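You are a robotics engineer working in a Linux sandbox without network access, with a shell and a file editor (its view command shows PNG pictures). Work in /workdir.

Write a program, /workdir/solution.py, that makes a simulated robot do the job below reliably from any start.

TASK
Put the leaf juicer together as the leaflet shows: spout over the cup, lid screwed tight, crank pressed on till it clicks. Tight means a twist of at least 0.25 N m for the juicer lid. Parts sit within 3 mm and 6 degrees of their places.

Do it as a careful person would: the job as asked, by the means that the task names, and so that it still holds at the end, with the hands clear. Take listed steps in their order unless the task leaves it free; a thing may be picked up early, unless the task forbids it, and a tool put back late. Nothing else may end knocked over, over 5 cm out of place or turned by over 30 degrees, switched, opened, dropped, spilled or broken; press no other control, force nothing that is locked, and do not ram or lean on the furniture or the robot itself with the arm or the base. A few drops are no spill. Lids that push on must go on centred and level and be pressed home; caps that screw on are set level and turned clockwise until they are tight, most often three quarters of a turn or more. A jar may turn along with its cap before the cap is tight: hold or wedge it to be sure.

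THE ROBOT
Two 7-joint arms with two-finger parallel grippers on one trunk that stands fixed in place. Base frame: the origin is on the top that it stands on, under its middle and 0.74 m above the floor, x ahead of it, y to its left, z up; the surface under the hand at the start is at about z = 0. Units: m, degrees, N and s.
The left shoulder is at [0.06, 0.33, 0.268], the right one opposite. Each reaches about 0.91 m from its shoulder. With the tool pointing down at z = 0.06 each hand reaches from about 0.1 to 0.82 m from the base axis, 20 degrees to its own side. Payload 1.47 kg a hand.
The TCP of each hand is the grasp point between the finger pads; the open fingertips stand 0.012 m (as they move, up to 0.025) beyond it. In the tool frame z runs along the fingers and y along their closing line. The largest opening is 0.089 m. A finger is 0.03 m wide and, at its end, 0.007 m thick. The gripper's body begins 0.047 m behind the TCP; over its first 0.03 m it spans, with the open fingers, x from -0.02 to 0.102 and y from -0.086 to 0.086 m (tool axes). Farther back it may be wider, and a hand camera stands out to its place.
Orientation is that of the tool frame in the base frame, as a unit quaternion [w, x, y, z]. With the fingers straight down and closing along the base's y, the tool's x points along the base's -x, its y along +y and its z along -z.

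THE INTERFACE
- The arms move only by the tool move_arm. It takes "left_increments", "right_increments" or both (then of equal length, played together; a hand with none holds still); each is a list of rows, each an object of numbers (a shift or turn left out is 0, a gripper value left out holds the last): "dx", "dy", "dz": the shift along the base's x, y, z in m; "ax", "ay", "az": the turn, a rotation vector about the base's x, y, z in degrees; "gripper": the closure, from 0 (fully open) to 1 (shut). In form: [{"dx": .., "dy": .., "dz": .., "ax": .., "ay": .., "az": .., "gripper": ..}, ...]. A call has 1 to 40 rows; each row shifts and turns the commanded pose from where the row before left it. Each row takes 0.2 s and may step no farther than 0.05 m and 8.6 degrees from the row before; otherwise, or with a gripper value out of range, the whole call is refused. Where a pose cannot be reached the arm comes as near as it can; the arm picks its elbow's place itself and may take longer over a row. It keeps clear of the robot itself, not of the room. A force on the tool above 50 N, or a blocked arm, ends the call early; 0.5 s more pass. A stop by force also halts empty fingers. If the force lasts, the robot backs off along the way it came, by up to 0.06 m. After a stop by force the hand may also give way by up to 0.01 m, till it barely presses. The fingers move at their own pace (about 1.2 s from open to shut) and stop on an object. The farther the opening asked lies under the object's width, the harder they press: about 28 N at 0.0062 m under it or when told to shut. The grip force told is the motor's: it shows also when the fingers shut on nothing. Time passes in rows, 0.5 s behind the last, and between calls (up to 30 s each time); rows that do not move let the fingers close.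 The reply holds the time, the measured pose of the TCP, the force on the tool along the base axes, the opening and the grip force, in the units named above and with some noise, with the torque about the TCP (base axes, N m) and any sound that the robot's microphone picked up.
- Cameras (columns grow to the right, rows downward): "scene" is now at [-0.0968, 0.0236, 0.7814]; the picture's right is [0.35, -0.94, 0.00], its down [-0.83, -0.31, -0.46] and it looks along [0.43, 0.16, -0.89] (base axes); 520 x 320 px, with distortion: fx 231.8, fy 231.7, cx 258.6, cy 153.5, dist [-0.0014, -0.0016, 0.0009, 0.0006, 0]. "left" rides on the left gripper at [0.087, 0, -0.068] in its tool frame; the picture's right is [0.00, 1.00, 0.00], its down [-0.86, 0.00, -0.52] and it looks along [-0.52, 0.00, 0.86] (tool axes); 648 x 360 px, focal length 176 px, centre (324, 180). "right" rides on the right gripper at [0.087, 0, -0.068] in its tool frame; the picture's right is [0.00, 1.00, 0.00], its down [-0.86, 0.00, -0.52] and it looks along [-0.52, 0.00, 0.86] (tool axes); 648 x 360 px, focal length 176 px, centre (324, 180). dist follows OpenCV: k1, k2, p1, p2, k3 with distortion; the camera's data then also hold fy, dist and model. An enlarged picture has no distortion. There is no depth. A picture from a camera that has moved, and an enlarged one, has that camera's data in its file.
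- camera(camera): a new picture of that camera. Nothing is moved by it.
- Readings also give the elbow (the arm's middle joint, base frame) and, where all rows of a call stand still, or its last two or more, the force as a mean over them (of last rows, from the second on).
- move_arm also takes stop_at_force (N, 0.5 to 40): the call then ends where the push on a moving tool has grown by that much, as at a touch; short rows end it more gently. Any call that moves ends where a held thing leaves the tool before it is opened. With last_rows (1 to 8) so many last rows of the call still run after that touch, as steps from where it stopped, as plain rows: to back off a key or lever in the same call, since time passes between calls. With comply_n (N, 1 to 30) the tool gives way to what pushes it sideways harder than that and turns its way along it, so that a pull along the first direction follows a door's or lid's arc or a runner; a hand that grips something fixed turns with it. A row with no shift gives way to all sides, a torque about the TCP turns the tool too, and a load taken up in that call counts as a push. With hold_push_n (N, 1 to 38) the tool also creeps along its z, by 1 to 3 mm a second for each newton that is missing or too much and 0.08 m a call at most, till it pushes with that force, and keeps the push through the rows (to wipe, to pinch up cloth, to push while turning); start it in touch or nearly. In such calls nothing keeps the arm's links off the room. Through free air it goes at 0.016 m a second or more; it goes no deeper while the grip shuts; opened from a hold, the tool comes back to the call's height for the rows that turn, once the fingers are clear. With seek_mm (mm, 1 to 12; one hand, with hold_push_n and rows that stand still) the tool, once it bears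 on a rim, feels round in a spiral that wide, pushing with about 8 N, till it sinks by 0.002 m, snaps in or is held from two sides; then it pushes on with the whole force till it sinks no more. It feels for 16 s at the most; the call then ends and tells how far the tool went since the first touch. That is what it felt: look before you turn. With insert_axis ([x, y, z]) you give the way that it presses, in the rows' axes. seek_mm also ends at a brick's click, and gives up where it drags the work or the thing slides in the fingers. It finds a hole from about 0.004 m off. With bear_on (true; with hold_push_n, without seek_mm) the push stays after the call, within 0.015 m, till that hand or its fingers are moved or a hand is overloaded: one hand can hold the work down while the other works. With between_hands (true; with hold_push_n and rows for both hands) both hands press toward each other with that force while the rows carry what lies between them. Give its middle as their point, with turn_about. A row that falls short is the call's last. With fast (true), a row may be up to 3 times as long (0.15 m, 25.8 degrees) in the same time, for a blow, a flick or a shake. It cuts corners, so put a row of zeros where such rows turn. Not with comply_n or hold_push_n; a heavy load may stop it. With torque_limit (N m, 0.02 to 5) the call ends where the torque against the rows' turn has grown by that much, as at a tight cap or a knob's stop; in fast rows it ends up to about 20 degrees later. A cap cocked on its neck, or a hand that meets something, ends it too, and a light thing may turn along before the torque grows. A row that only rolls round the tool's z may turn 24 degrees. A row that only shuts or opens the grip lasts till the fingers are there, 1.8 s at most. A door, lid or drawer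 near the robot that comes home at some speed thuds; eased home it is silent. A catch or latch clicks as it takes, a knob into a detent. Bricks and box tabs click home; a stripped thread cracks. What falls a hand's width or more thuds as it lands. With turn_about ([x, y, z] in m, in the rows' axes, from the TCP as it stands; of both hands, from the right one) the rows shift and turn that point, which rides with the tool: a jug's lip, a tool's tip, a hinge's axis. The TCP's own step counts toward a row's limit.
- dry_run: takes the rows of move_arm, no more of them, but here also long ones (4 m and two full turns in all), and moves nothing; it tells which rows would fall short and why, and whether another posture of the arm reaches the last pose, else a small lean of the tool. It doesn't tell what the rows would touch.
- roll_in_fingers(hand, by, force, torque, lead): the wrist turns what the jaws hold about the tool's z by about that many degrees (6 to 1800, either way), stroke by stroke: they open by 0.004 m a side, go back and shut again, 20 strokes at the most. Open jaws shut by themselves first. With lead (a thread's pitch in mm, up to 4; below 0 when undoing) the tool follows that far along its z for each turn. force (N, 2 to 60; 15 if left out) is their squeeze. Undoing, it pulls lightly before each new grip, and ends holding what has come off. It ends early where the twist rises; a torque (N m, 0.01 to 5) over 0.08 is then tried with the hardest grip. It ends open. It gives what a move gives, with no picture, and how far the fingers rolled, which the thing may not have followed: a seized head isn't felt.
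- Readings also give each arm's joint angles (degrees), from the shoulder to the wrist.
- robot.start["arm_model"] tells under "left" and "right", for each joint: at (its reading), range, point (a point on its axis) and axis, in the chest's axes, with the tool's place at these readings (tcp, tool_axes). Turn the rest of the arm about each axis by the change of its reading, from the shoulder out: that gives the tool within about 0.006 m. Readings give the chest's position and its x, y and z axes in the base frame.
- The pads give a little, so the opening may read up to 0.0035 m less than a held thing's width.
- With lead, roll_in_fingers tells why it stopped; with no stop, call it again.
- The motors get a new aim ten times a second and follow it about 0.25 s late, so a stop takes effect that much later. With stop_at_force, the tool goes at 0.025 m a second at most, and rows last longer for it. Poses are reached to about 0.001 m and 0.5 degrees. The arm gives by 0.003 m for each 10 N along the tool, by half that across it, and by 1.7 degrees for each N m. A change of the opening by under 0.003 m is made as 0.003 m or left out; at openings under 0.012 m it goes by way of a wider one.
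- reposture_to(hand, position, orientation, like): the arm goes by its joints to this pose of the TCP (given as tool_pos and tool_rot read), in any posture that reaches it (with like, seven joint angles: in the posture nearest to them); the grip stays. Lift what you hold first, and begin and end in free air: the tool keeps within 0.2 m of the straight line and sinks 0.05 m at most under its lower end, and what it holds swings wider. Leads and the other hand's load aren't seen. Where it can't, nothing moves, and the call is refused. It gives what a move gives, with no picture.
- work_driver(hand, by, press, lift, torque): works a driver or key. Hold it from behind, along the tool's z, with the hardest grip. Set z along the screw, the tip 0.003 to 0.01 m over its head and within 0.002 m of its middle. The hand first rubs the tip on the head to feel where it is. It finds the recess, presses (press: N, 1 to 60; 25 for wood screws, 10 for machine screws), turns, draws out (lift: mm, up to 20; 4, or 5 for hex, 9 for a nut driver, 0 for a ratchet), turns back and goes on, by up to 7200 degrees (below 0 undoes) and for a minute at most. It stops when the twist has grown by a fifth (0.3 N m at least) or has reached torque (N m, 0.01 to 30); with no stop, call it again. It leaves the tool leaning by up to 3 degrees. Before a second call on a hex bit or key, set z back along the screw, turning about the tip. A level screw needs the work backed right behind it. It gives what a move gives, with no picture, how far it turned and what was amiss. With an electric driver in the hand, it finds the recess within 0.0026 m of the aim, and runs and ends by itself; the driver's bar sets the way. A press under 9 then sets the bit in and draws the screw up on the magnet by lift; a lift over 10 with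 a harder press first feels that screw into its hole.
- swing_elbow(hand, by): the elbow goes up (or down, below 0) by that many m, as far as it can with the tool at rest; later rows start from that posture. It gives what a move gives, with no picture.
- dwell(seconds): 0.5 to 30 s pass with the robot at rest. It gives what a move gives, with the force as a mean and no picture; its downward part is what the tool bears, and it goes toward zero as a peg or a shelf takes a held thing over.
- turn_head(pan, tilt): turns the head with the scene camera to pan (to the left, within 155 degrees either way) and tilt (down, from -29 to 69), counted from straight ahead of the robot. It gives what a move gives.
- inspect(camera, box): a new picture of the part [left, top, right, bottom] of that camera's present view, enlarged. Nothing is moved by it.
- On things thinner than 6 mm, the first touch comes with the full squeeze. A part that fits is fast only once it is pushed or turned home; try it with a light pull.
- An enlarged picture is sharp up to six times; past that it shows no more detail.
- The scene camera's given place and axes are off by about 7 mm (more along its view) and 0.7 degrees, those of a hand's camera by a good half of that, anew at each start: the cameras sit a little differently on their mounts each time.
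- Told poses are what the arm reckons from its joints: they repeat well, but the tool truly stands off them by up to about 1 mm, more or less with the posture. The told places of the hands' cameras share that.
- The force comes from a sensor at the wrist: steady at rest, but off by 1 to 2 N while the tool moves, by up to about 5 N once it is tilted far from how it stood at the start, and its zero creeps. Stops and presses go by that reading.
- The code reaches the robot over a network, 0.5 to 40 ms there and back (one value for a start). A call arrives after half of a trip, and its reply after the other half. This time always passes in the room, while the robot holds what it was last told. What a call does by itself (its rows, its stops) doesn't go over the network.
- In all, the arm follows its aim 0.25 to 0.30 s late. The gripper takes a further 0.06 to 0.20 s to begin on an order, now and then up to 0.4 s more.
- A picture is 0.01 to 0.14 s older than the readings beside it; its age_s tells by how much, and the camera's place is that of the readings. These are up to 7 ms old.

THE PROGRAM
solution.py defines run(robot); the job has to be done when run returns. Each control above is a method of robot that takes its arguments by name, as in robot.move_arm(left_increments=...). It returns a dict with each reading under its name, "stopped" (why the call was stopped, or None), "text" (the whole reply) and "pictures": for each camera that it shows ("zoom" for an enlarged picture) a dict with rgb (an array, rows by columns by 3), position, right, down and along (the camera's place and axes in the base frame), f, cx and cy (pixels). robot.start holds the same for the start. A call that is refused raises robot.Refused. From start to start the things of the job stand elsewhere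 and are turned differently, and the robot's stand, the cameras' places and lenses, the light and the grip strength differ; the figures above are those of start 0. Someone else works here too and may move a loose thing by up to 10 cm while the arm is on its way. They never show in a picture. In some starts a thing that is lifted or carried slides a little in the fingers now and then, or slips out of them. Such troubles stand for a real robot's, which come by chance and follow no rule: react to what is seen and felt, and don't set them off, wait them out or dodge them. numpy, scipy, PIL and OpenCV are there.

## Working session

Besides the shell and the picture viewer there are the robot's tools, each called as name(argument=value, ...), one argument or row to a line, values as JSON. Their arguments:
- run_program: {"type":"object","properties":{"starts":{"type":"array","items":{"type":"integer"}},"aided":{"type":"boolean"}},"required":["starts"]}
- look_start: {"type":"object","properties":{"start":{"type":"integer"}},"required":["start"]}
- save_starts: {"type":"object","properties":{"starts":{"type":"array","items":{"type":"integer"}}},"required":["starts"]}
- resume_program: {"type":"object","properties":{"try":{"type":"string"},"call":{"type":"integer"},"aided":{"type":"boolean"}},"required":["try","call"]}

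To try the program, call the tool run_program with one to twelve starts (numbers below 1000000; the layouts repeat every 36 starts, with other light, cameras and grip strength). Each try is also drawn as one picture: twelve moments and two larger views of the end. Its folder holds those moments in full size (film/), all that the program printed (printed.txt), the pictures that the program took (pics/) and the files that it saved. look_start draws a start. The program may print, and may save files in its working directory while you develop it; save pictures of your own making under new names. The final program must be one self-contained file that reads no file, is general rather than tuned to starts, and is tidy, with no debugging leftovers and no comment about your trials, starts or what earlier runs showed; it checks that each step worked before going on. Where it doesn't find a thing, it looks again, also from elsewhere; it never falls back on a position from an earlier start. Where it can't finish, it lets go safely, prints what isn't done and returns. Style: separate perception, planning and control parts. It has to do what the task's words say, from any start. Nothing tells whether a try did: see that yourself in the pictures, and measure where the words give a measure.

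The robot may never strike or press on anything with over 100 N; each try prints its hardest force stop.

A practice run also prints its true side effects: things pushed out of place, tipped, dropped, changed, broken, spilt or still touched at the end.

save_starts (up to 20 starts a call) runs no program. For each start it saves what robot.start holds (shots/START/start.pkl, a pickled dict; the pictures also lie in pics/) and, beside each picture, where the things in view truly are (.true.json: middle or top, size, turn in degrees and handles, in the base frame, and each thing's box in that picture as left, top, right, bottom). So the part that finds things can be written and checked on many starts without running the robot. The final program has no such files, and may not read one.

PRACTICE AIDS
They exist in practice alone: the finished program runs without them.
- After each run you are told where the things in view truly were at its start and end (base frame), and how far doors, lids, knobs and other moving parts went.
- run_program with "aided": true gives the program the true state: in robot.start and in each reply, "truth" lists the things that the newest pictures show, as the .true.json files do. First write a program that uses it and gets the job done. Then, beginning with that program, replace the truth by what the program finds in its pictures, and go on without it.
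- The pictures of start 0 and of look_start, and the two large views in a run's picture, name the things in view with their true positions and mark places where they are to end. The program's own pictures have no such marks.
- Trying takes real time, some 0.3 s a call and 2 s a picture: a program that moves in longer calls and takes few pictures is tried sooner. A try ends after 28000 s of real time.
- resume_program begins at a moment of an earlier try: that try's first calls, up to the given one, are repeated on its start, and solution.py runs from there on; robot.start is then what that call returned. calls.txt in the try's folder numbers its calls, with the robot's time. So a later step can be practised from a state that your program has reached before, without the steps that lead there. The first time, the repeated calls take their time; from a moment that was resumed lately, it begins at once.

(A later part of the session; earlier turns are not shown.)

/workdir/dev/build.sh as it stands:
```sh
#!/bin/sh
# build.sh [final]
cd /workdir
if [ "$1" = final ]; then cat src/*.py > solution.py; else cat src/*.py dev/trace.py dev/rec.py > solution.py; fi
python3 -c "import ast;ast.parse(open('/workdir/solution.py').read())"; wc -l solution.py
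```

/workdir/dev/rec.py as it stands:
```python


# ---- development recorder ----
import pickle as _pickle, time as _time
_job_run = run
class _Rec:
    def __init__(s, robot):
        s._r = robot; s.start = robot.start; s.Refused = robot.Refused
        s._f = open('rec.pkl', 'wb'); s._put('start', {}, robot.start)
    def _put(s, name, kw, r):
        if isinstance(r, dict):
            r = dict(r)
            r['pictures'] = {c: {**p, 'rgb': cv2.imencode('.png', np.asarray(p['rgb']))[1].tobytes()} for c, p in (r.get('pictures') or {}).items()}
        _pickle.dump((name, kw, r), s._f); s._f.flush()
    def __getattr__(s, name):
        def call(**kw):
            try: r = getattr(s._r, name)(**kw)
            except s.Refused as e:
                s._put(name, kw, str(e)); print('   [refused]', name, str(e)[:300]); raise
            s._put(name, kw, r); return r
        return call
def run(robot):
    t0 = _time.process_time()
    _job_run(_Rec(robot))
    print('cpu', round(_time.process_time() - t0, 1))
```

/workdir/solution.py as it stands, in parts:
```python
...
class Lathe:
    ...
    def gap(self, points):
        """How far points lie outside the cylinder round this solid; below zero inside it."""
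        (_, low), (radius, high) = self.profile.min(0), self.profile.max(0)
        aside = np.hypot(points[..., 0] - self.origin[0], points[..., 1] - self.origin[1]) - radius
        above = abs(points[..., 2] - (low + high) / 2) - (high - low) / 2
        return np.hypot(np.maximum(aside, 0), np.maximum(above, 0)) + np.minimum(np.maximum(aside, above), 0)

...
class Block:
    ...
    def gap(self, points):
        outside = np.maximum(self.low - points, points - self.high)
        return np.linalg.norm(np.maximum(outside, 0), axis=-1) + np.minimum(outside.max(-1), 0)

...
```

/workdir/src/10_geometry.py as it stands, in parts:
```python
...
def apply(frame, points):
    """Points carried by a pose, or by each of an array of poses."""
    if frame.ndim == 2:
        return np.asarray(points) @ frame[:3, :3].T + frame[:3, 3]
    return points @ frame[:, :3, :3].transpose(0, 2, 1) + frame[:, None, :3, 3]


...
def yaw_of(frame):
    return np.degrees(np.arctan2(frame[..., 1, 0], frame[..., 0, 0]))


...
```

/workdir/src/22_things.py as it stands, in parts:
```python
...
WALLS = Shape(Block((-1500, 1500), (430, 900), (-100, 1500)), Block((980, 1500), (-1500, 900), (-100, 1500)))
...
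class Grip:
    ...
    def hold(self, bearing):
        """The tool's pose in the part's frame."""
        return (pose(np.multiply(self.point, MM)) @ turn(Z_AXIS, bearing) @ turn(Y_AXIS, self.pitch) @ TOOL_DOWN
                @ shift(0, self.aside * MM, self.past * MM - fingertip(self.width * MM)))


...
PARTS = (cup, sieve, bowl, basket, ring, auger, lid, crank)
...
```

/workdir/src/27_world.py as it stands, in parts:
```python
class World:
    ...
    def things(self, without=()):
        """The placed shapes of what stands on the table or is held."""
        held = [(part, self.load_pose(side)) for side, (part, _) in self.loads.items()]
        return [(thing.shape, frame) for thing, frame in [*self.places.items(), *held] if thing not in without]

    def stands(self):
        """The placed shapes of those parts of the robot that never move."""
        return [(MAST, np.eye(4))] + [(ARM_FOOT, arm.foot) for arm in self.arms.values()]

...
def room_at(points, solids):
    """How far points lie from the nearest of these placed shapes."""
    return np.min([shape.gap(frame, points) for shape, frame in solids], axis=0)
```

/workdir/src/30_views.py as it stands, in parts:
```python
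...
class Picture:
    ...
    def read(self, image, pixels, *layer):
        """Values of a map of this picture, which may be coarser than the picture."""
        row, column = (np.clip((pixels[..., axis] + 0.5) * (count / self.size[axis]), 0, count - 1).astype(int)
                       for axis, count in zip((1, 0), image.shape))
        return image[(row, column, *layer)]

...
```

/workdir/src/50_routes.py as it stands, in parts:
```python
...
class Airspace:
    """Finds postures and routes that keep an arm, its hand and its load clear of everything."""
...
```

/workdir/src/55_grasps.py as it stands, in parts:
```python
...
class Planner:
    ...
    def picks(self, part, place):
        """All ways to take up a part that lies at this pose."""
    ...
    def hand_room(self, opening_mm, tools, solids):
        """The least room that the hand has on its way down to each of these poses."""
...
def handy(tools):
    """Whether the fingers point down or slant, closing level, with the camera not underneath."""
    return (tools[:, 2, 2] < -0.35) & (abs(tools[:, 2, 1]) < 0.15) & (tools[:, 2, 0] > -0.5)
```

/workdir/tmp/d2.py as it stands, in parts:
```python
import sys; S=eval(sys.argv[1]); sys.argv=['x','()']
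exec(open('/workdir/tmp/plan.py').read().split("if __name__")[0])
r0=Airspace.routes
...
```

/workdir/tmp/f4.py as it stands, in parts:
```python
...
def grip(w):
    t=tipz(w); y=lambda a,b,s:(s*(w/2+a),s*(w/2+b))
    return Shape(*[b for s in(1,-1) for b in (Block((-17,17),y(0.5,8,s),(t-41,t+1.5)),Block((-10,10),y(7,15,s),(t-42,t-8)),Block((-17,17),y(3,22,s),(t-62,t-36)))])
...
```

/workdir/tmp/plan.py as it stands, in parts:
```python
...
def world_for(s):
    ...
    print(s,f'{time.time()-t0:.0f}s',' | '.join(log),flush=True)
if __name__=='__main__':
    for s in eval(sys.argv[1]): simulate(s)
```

```bash
cd /workdir && cat > tmp/d4.py <<'E'
import sys; sys.argv=['x','()']
exec(open('/workdir/tmp/plan.py').read().split("if __name__")[0])
for s,part in ((3,cup),(4,ring),(11,crank),(12,lid),(13,crank),(14,crank),(15,basket),(28,lid),(31,crank)):
    w=world_for(s); A=Airspace(w); P=Planner(w,A)
    for q in PARTS[:PARTS.index(part)]: w.places[q]=w.places[base]@q.seat_pose; w.fitted.append(q)
    F=w.places[part]; c=apply(F,part.shape.middle)
    print(s,part.name,c,'yaw',round(yaw_of(F)),'r',[round(np.linalg.norm(c[:2]-a.shoulder[:2]),2) for a in w.arms.values()],'base',w.places[base][:2,3],'gaps',{t.name[:4]:round(float(t.shape.gap(G,c)),3) for t,G in w.places.items() if t is not part and t.shape.gap(G,c)<0.13},'stands',room_at(c,w.stands()).round(3),'wall',WALLS.gap(w.table,c).round(2))
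    pk=P.picks(part,F); print('    picks',sorted([(m.side,m.grip.pitch,round(float(m.cost),1)) for m in pk],key=lambda x:x[2])[:5])
    for g in part.grips:
        T=F@np.array([g.hold(b) for b in g.bearings]); h=handy(T)
        if h.any(): print('    room',g.pitch,(P.hand_room(g.width+g.spare,T[h],w.things(without=[part])+[(WALLS,w.table)])*1000).round())
E
python3 tmp/d4.py; grep -A3 FAIL tmp/o1 | grep -v '^[0-9]' | tail -12
```

```text
3 cup [ 0.31 -0.18  0.03] yaw -119 r [np.float64(0.57), np.float64(0.29)] base [ 0.19 -0.22] gaps {'leaf': 0.119, 'base': 0.075, 'siev': 0.081, 'bowl': 0.122} stands 0.153 wall 0.42
    picks [('left', 0, 0.3), ('left', 0, 0.3), ('left', 0, 0.4), ('left', 0, 0.4), ('left', 0, 0.4)]
    room 0 [100. 100.  15.  15. 100. 100. 100. 100.  25.  25.  25. 100. 100. 100.  15.  15. 100. 100. 100. 100. 100. 100. 100. 100.]
    room 65 [-16.  -3.  -5.  -3.   8.   9.  -6. -15. -13. -13. -14.  -5. 100. 100.  18.  -2.  -6.  -3. -16. -12. -23. -21. -23. -22.]
4 seal ring [0.02 0.14 0.  ] yaw 0 r [np.float64(0.19), np.float64(0.48)] base [ 0.29 -0.24] gaps {'auge': 0.127} stands 0.096 wall 0.48
    picks [('right', 0, 2.1), ('right', 0, 2.1), ('right', 0, 2.2), ('right', 0, 2.2), ('right', 0, 2.3)]
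    room 0 [100. 100. 100. 100.  19.   5.   5.   2.   5.  15.  17.   8.   8.  16. 100. 100. 100. 100.  24. 100. 100. 100. 100. 100.]
    room 0 [  8.  16. 100.   7.   5.   2.   5.  13. 100. 100. 100. 100. 100. 100. 100. 100.  23.  29. 100. 100. 100. 100.  17.   8.]
11 crank [ 0.17 -0.41  0.01] yaw 164 r [np.float64(0.75), np.float64(0.13)] base [ 0.29 -0.31] gaps {'base': 0.113} stands 0.07 wall 0.71
    picks []
    room 65 [-31.]
    room 90 [-8.]
    room -90 [-8.]
12 lid [0.23 0.33 0.02] yaw -98 r [np.float64(0.17), np.float64(0.69)] base [0.33 0.28] gaps {'base': 0.06, 'cup': 0.09, 'siev': 0.094, 'bowl': 0.107, 'bask': 0.117, 'auge': 0.122} stands 0.109 wall 0.66
    picks []
    room 0 [  9.  18. 100.  24.  26.  23.  11.  10.   5.   2.  -3.   0.   9.  18.  -1.  -1. -23. -24.   3.  10.   5.   2.  -3.   0.]
13 crank [-0.06  0.07  0.01] yaw 41 r [np.float64(0.29), np.float64(0.41)] base [0.26 0.27] gaps {} stands 0.038 wall 0.63
    picks []
    room 65 [-23.]
    room 90 [-8.]
    room -90 [3.]
14 crank [ 0.16 -0.02  0.01] yaw -166 r [np.float64(0.36), np.float64(0.33)] base [0.33 0.27] gaps {} stands 0.114 wall 0.45
    picks []
    room 65 [-8.]
    room 90 [-1.]
    room -90 [-1.]
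15 basket [-0.07 -0.08  0.03] yaw -62 r [np.float64(0.43), np.float64(0.29)] base [ 0.29 -0.24] gaps {} stands 0.055 wall 0.69
    picks [('left', 65, 4.7), ('right', 65, 4.7), ('left', 65, 5.0), ('left', 65, 5.1), ('right', 65, 5.2)]
    room 0 [  0.  -2.  -3.  -3.  -2.  -3.  -2.   2.   5.   5.   4.   6.   0.  -2.  -3.  -3.  -2.  -3.  -2. -17. -16.  -3.   1.   6.]
    room 65 [ 15.   3. -19. -34. -34. -40. -40. -42. -42. -40. -34. -34. -28.  -9.  -8.  -9.  -2.   5.  14.  19.  25. 100. 100.  19.]
28 lid [ 0.23 -0.43  0.02] yaw 90 r [np.float64(0.78), np.float64(0.2)] base [ 0.19 -0.02] gaps {'cran': 0.082} stands 0.132 wall 0.51
    picks []
    room 0 [100. 100. 100. 100. 100. 100. 100.  30.  30.  29. 100. 100. 100. 100. 100. 100. 100. 100. 100.  30.  30.  29. 100. 100.]
31 crank [ 0.05 -0.17  0.01] yaw 30 r [np.float64(0.5), np.float64(0.16)] base [ 0.41 -0.26] gaps {} stands 0.093 wall 0.35
    picks []
    room 65 [100.]
    room 90 [100.]
    room -90 [22.]
 FAIL right  from [ 0.29 -0.24  0.26] to [0.03 0.16 0.19] [ 60.   8.  35. 115.  -5.  59. 128.] other at [0.56 0.04 0.36] | best need 98 link 2 n ok 45 of 173 retreat [np.int32(0), np.int64(129)]
      ends [[131.0, 97.0, 88.0, 462.0, 39.0, 111.0, 143.0, 106.0], [247.0, 244.0, 247.0, 365.0, 26.0, 31.0, 260.0, 64.0]] 197
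 FAIL right  from [ 0.44 -0.55  0.36] to [0.03 0.16 0.19] [ 60.   8.  35. 115.  -5.  59. 128.] other at [0.56 0.04 0.36] | best need 98 link 2 n ok 46 of 185 retreat [np.int32(0), np.int64(133)]
      ends [[309.0, 146.0, 147.0, 595.0, 101.0, 113.0, 260.0, 106.0], [247.0, 244.0, 247.0, 365.0, 26.0, 31.0, 260.0, 64.0]] 219
--
 FAIL right  from [0.21 0.22 0.2 ] to [-0.01  0.23  0.2 ] [  44.   39.   70.   95.  -39.   73. -152.] other at [0.44 0.11 0.36] | best need 37 link 2 n ok 10 of 80 retreat None
      aside [[104.0, 219.0, 63.0, 100.0, 260.0, 106.0]]
 FAIL left  from [0.56 0.04 0.36] to [-0.08 -0.09  0.19] [139.  56. -35.  61.  -5. 127. 143.] other at [ 0.29 -0.24  0.23] | best need 149 link 4 n ok 276 of 277 retreat [np.int64(0)]
      ends [[78.0, 363.0, 99.0, 130.0, 116.0, 259.0, 106.0], [430.0, 303.0, 254.0, 63.0, 63.0, 175.0, 57.0]] 179
 FAIL left  from [0.36 0.28 0.36] to [-0.08 -0.09  0.19] [139.  56. -35.  61.  -5. 127. 143.] other at [ 0.29 -0.24  0.23] | best need 149 link 4 n ok 297 of 299 retreat [np.int64(0)]
      ends [[169.0, 472.0, 71.0, 187.0, 105.0, 211.0, 106.0], [430.0, 303.0, 254.0, 63.0, 63.0, 175.0, 57.0]] 189
```

```bash
cd /workdir && dev/build.sh && ls runs | tail -3
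```

```text
2126 solution.py
016_start45
016_start46
016_start47
```

run_program(
  starts=[7],
)

```text
start 7: the program ran to its end; ended at 267 s after 233 calls; force stops 0; side effects: none; picture: runs/017_start7/film.png
truly, at the start (base frame, m): juice cup middle [0.334, -0.466, 0.026], turned 103.0 degrees; foam sieve middle [0.47, -0.239, 0.012], turned 48.0 degrees; spouted bowl middle [0.15, -0.197, 0.035], turned -68.0 degrees; strainer basket middle [0.242, -0.033, 0.031], turned -53.0 degrees; seal ring middle [0.135, 0.126, 0.005], turned -60.0 degrees; juicer auger middle [0.348, -0.1, 0.053], turned -80.0 degrees; juicer lid middle [0.685, -0.558, 0.022], turned -150.0 degrees; juicer crank middle [0.547, -0.467, 0.011], turned 92.0 degrees; juicer leaflet middle [0.616, -0.039, 0.133], turned -28.0 degrees
truly, at the end (base frame, m): juice cup middle [0.339, -0.285, 0.038], turned -124.0 degrees; foam sieve middle [0.339, -0.286, 0.062], turned 34.0 degrees; spouted bowl middle [0.11, -0.069, 0.021], turned -161.0 degrees; strainer basket middle [0.242, -0.032, 0.031], turned -52.0 degrees; seal ring middle [0.135, 0.126, 0.005], turned -60.0 degrees; juicer auger middle [0.348, -0.1, 0.053], turned -80.0 degrees; juicer lid middle [0.685, -0.558, 0.022], turned -150.0 degrees; juicer crank middle [0.547, -0.467, 0.011], turned 92.0 degrees
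  90.  11.] off 2
[170] confirm left bowl True [135.9 -99.6  26.5] yaw -161 tilt 90.0 (0.74 0.76 v1.0) (0.36 0.38 v1.0) (0.36 0.33 v1.0)
[170] plan bowl left pitch -115 stage [322.7  68.8  26.5] yaw 180 tilt 90.0 cost 9.5 (0.0 0.0) 1.1s
[172]   go left 1 [ 81.  12.   0. 103.  -0.  91.  11.] off 2
[178]   locate bowl agr 0.68 v1.0 d [-0.5  1.2 -0.3] [-0.1 -0.  -0.1] [135.4 -98.4  26.2] yaw -161 tilt 90.2
[180]   touched 8.4 above target 
Trouble: the fingers didn't get round the bowl.
[182] plan bowl left pitch -115 stage [322.7  68.8  26.5] yaw 180 tilt 90.0 cost 9.5 (0.0 0.0) 1.1s
[184]   go left 1 [ 81.  11.   0. 104.  -0.  90.  11.] off 6
[187] confirm left bowl True [136.1 -99.4  26.5] yaw -161 tilt 90.0 (0.72 0.80 v1.0) (0.36 0.41 v1.0) (0.35 0.38 v1.0)
[187] plan bowl left pitch -115 stage [322.7  68.8  26.5] yaw 180 tilt 90.0 cost 9.5 (0.0 0.0) 1.1s
[189]   go left 1 [ 81.  12.   0. 103.  -0.  91.  11.] off 6
[195]   locate bowl agr 0.70 v1.0 d [-0.7  0.9 -0.4] [-0.2 -0.  -0.1] [135.4 -98.6  26.1] yaw -161 tilt 90.2
[197]   touched 7.4 above target 
Trouble: the fingers didn't get round the bowl.
[199] plan bowl left pitch -115 stage [322.7  68.8  26.5] yaw 180 tilt 90.0 cost 9.5 (0.0 0.0) 1.2s
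[201]   go left 1 [ 81.  12.   0. 103.  -0.  90.  11.] off 5
[204] confirm left bowl True [135.8 -98.8  26.5] yaw -161 tilt 90.0 (0.73 0.76 v1.0) (0.37 0.36 v1.0) (0.35 0.35 v1.0)
[204] plan bowl left pitch -115 stage [322.7  68.8  26.5] yaw 180 tilt 90.0 cost 9.5 (0.0 0.0) 1.1s
[206]   go left 1 [ 81.  12.   0. 103.  -0.  90.  11.] off 5
[212]   locate bowl agr 0.68 v1.0 d [-0.3  1.1 -0.2] [-0.2 -0.  -0.1] [135.5 -97.8  26.2] yaw -161 tilt 90.2
[214]   touched 8.1 above target 
Trouble: the fingers didn't get round the bowl.
[216] plan bowl left pitch -115 stage [322.7  68.8  26.5] yaw 180 tilt 90.0 cost 9.5 (0.0 0.0) 1.1s
[218]   go left 1 [ 81.  11.   0. 104.  -0.  90.  11.] off 6
[221] confirm left bowl True [136.  -98.4  26.5] yaw -161 tilt 90.0 (0.71 0.79 v1.0) (0.36 0.38 v1.0) (0.37 0.38 v1.0)
[221] plan bowl left pitch -115 stage [322.7  68.8  26.5] yaw 180 tilt 90.0 cost 9.5 (0.0 0.0) 1.1s
[223]   go left 1 [ 81.  12.   0. 103.  -0.  90.  11.] off 6
[229]   locate bowl agr 0.68 v1.0 d [-0.5  0.8 -0.5] [-0.3 -0.  -0.2] [135.5 -97.6  26. ] yaw -161 tilt 90.3
[231]   touched 7.7 above target 
Trouble: the fingers didn't get round the bowl.
Giving up: the fingers didn't get round the bowl. Not fitted: bowl, basket, seal ring, auger, lid, crank.
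cpu 32.0
```

```bash
cd /workdir && head -125 runs/017_start7/printed.txt | cut -c1-330
```

```text
[6] calib left True [-3.4  1.2 -0.7 -2.8  2.3  7.3]
[13] calib right True [ 1.4 -2.2 -7.6 -0.9 -1.   3.9]
[28] leaflet [ 573.1 -118.9    2.2] yaw -27 tilt 27.8 table [ 398.7 -158.1   -0. ] yaw -45 tilt 0.0
[29] confirm scene base True [ 278.8 -236.7    0. ] yaw -45 tilt 0.0 (0.87 0.51 v1.0) (0.52 0.29 v1.0)
[30] confirm scene lid True [ 656.1 -547.4    0. ] yaw -148 tilt 0.0 (0.66 0.59 v0.8) (0.64 0.46 v0.8) (0.62 0.42 v0.8)
[31] confirm scene sieve True [ 448.  -234.3    0. ] yaw 158 tilt 0.0 (0.69 0.69 v1.0)
[32] confirm scene seal ring True [120.3 128.    0. ] yaw -146 tilt 0.0 (0.99 0.87 v1.0)
[33] confirm scene auger True [328.9 -96.9   0. ] yaw 170 tilt 0.0 (0.80 0.59 v1.0)
[34] confirm scene bowl True [ 129.  -179.9    0. ] yaw -69 tilt 0.0 (0.74 0.76 v1.0) (0.66 0.60 v1.0) (0.58 0.53 v1.0)
[35] confirm scene basket True [225.1 -31.2   0. ] yaw 178 tilt 0.0 (0.80 0.79 v1.0) (0.53 0.68 v1.0)
[36] confirm scene crank False [415.9  28.7  11. ] (0.27 0.17 v0.8)
[37] confirm left cup True [ 331.5 -467.1    0. ] yaw 95 tilt 0.0 (0.64 0.69 v1.0)
[38] confirm left crank True [ 525.8 -501.5   11. ] yaw 93 tilt 90.0 (0.77 0.51 v1.0)
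[38] plan cup right pitch 0 seat cost 1.0 (0.0 0.3) 0.3s
[40]   go right 1 [-27. -32.   0. 150.  -0.  62. 148.] off 1
[43] confirm right cup True [ 335.6 -465.5    0. ] yaw -175 tilt 0.0 (0.44 0.57 v1.0)
[43] plan cup right pitch 0 seat cost 0.6 (0.0 0.3) 0.2s
[45]   go right 1 [-26. -31.   0. 150.  -0.  62. 149.] off 2
[51]   locate cup agr 0.58 v1.0 d [-2.7 -0.8  0.4] [-0.1  0.1  0. ] [ 332.9 -466.3    0.4] yaw -175 tilt 0.1
[57]   load cup agr 0.50 v1.0 d [-0.6 -0.1  0.3] [-0.2 -0.7 -0. ] [ 333.  -466.1  150.1] yaw -175 tilt 0.7
[58]   go right 1 [ 10. -40.   0. 155.  -0.  65.  55.] off 1
[60]   locate base agr 0.77 v0.7 d [12.5 -1.  -0.3] [-0.   0.1  0.2] [ 291.3 -237.7   -0.3] yaw -45 tilt 0.1
[61]   load cup agr 0.59 v1.0 d [-0.1  0.   0. ] [0.3 0.  0. ] [ 325.9 -283.3  151.3] yaw -45 tilt 1.1
[65]   load cup agr 0.56 v1.0 d [-0.1  0.  -0. ] [0.3 0.2 0. ] [ 338.6 -284.3   21.8] yaw -45 tilt 0.3
[65]   locate base agr 0.68 v0.4 d [ 0.6 -0.3  0.1] [ 0.  -0.   0.1] [ 291.9 -238.     0.1] yaw -45 tilt 0.0
[67]   touched 4.0 above target [ 339.2 -283.9   12. ] yaw -45 tilt 0.2
[72]   locate cup agr 0.62 v0.7 d [-0.9  2.6 -1.2] [ 2.3  0.6 -0. ] [ 338.3 -282.4   10.8] yaw -45 tilt 2.3
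[72] plan sieve right pitch 0 seat cost 0.5 (0.0 0.1) 0.2s
[74]   go left 1 [  50.   -7.    0.  103.    0.   84. -135.] off 1
[75]   go right 1 [ 14. -11.   0. 135.   0.  57.  51.] off 2
[78] confirm right sieve True [ 469.9 -239.1    0. ] yaw -45 tilt 0.0 (0.83 0.64 v1.0)
[79] confirm right auger True [347.1 -99.8   0. ] yaw -47 tilt 0.0 (0.70 0.56 v1.0)
[79] plan sieve right pitch 0 seat cost 0.3 (0.0 0.1) 0.2s
[81]   go right 1 [ 13.  -7.   0. 131.   0.  57.  43.] off 1
[87]   locate sieve agr 0.83 v1.0 d [-0.2 -0.3 -0.8] [0.  0.2 0. ] [ 469.7 -239.4   -0.8] yaw -45 tilt 0.2
[93]   load sieve agr 0.84 v1.0 d [ 0.3 -0.   0. ] [-0.2 -0.1 -0. ] [ 469.8 -239.6  157.2] yaw -45 tilt 0.3
[94]   go right 1 [  9. -36.   0. 155.  -0.  62.  54.] off 0
[96]   load sieve agr 0.83 v1.0 d [-0.1 -0.   0.1] [-0.1 -0.  -0. ] [ 339.7 -285.7  157.9] yaw -60 tilt 0.5
[100]   load sieve agr 0.88 v1.0 d [ 0.2  0.  -0.2] [0.1 0.  0. ] [ 339.  -284.8   69.1] yaw -60 tilt 0.3
[100]   locate base agr 0.84 v0.4 d [-0.2 -0.1 -0.3] [0.1 0.  0. ] [ 291.7 -238.2   -0.3] yaw -45 tilt 0.1
[102]   touched 4.0 above target [ 339.3 -285.8   50. ] yaw -60 tilt 0.2
[107]   locate sieve agr 0.73 v1.0 d [-0.2 -0.7 -0.1] [-0.1  0.2  0. ] [ 338.9 -285.8   49.9] yaw -60 tilt 0.3
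[107] plan bowl left pitch 0 seat cost 0.6 (0.1 0.0) 0.3s
[111]   go right 3 [-150.   23.    0.   64.    0.   92.   65.] off 5
[112]   go left 1 [  82.    9.    0.  106.    0.   65. -151.] off 3
[115] confirm left bowl True [ 143.2 -180.9    0. ] yaw -30 tilt 0.0 (0.75 0.62 v1.0) (0.79 0.59 v1.0) (0.69 0.54 v1.0)
[115] plan bowl left pitch 0 seat cost 0.5 (0.2 0.0) 0.3s
[117]   go left 1 [  81.    9.    0.  106.    0.   65. -130.] off 2
[120] confirm left bowl True [ 142.8 -181.6    0. ] yaw -69 tilt 0.0 (0.86 0.73 v1.0) (0.80 0.60 v1.0) (0.72 0.53 v1.0)
[120] plan bowl left pitch 0 seat cost 0.3 (0.0 0.0) 0.3s
[122]   go left 1 [  81.    9.    0.  105.    0.   65. -153.] off 4
[125] confirm left bowl True [ 143.1 -181.2    0. ] yaw -88 tilt 0.0 (0.78 0.56 v1.0) (0.78 0.55 v1.0) (0.71 0.46 v1.0)
[125] plan bowl left pitch 0 seat cost 0.3 (0.0 0.0) 0.3s
[127]   go left 1 [  81.    9.    0.  106.    0.   65. -158.] off 5
[133]   locate bowl agr 0.09 v1.0 d [-0.5  0.   0. ] [-0.  -0.  -0.1] [ 142.7 -181.2    0. ] yaw -88 tilt 0.0
Trouble: the bowl isn't under the hand.
[135] plan bowl left pitch 0 seat cost 0.3 (0.0 0.0) 0.3s
[137]   go left 1 [  81.    9.    0.  106.    0.   65. -158.] off 5
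[140] confirm left bowl False [ 143.6 -197.3   35. ] (0.09 -0.63 v1.0)
[141] confirm left bowl True [ 201.3 -115.4    0. ] yaw -67 tilt 0.0 (0.83 0.76 v1.0) (0.77 0.59 v1.0) (0.71 0.61 v1.0)
[141] plan bowl left pitch 0 seat cost 0.4 (0.0 0.0) 0.3s
[143]   go left 1 [  72.   -0.    0.  117.    0.   63. -144.] off 1
[146] confirm left bowl True [ 201.3 -116.1    0. ] yaw -66 tilt 0.0 (0.87 0.61 v1.0) (0.82 0.60 v1.0) (0.70 0.53 v1.0)
[146] plan bowl left pitch 0 seat cost 0.3 (0.0 0.0) 0.3s
[148]   go left 1 [  72.   -0.    0.  117.    0.   63. -144.] off 1
[154]   locate bowl agr 0.74 v1.0 d [-0.  -0.3  0.6] [0.1 0.3 0.6] [ 201.3 -116.5    0.6] yaw -66 tilt 0.3
[158]    reply move_arm {} ["left joints allow a turn about the tool's z of: [30.0, -310.0]", 'stopped in row 8 (left hand): the held thing left the tool; the commanded pose is now the measured one']
Trouble: the bowl slipped out of the fingers.
[162]   go left 1 [  70.   -7.    0.  103.    0.   84. -135.] off 5
[165] confirm left bowl True [133.4 -97.4  26.5] yaw -161 tilt 90.0 (0.81 0.68 v1.0) (0.38 0.30 v1.0) (0.52 0.30 v1.0)
[165] plan bowl left pitch -115 stage [322.7  68.8  26.5] yaw 180 tilt 90.0 cost 10.0 (0.0 0.0) 1.0s
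[167]   go left 1 [ 81.  11.   0. 104.  -0.  90.  11.] off 2
[170] confirm left bowl True [135.9 -99.6  26.5] yaw -161 tilt 90.0 (0.74 0.76 v1.0) (0.36 0.38 v1.0) (0.36 0.33 v1.0)
[170] plan bowl left pitch -115 stage [322.7  68.8  26.5] yaw 180 tilt 90.0 cost 9.5 (0.0 0.0) 1.1s
[172]   go left 1 [ 81.  12.   0. 103.  -0.  91.  11.] off 2
[178]   locate bowl agr 0.68 v1.0 d [-0.5  1.2 -0.3] [-0.1 -0.  -0.1] [135.4 -98.4  26.2] yaw -161 tilt 90.2
[180]   touched 8.4 above target 
Trouble: the fingers didn't get round the bowl.
[182] plan bowl left pitch -115 stage [322.7  68.8  26.5] yaw 180 tilt 90.0 cost 9.5 (0.0 0.0) 1.1s
[184]   go left 1 [ 81.  11.   0. 104.  -0.  90.  11.] off 6
[187] confirm left bowl True [136.1 -99.4  26.5] yaw -161 tilt 90.0 (0.72 0.80 v1.0) (0.36 0.41 v1.0) (0.35 0.38 v1.0)
[187] plan bowl left pitch -115 stage [322.7  68.8  26.5] yaw 180 tilt 90.0 cost 9.5 (0.0 0.0) 1.1s
[189]   go left 1 [ 81.  12.   0. 103.  -0.  91.  11.] off 6
[195]   locate bowl agr 0.70 v1.0 d [-0.7  0.9 -0.4] [-0.2 -0.  -0.1] [135.4 -98.6  26.1] yaw -161 tilt 90.2
[197]   touched 7.4 above target 
Trouble: the fingers didn't get round the bowl.
[199] plan bowl left pitch -115 stage [322.7  68.8  26.5] yaw 180 tilt 90.0 cost 9.5 (0.0 0.0) 1.2s
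[201]   go left 1 [ 81.  12.   0. 103.  -0.  90.  11.] off 5
[204] confirm left bowl True [135.8 -98.8  26.5] yaw -161 tilt 90.0 (0.73 0.76 v1.0) (0.37 0.36 v1.0) (0.35 0.35 v1.0)
[204] plan bowl left pitch -115 stage [322.7  68.8  26.5] yaw 180 tilt 90.0 cost 9.5 (0.0 0.0) 1.1s
[206]   go left 1 [ 81.  12.   0. 103.  -0.  90.  11.] off 5
[212]   locate bowl agr 0.68 v1.0 d [-0.3  1.1 -0.2] [-0.2 -0.  -0.1] [135.5 -97.8  26.2] yaw -161 tilt 90.2
[214]   touched 8.1 above target 
Trouble: the fingers didn't get round the bowl.
[216] plan bowl left pitch -115 stage [322.7  68.8  26.5] yaw 180 tilt 90.0 cost 9.5 (0.0 0.0) 1.1s
[218]   go left 1 [ 81.  11.   0. 104.  -0.  90.  11.] off 6
[221] confirm left bowl True [136.  -98.4  26.5] yaw -161 tilt 90.0 (0.71 0.79 v1.0) (0.36 0.38 v1.0) (0.37 0.38 v1.0)
[221] plan bowl left pitch -115 stage [322.7  68.8  26.5] yaw 180 tilt 90.0 cost 9.5 (0.0 0.0) 1.1s
[223]   go left 1 [ 81.  12.   0. 103.  -0.  90.  11.] off 6
[229]   locate bowl agr 0.68 v1.0 d [-0.5  0.8 -0.5] [-0.3 -0.  -0.2] [135.5 -97.6  26. ] yaw -161 tilt 90.3
[231]   touched 7.7 above target 
Trouble: the fingers didn't get round the bowl.
Giving up: the fingers didn't get round the bowl. Not fitted: bowl, basket, seal ring, auger, lid, crank.
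cpu 32.0
```

View /workdir/runs/017_start7/film.png

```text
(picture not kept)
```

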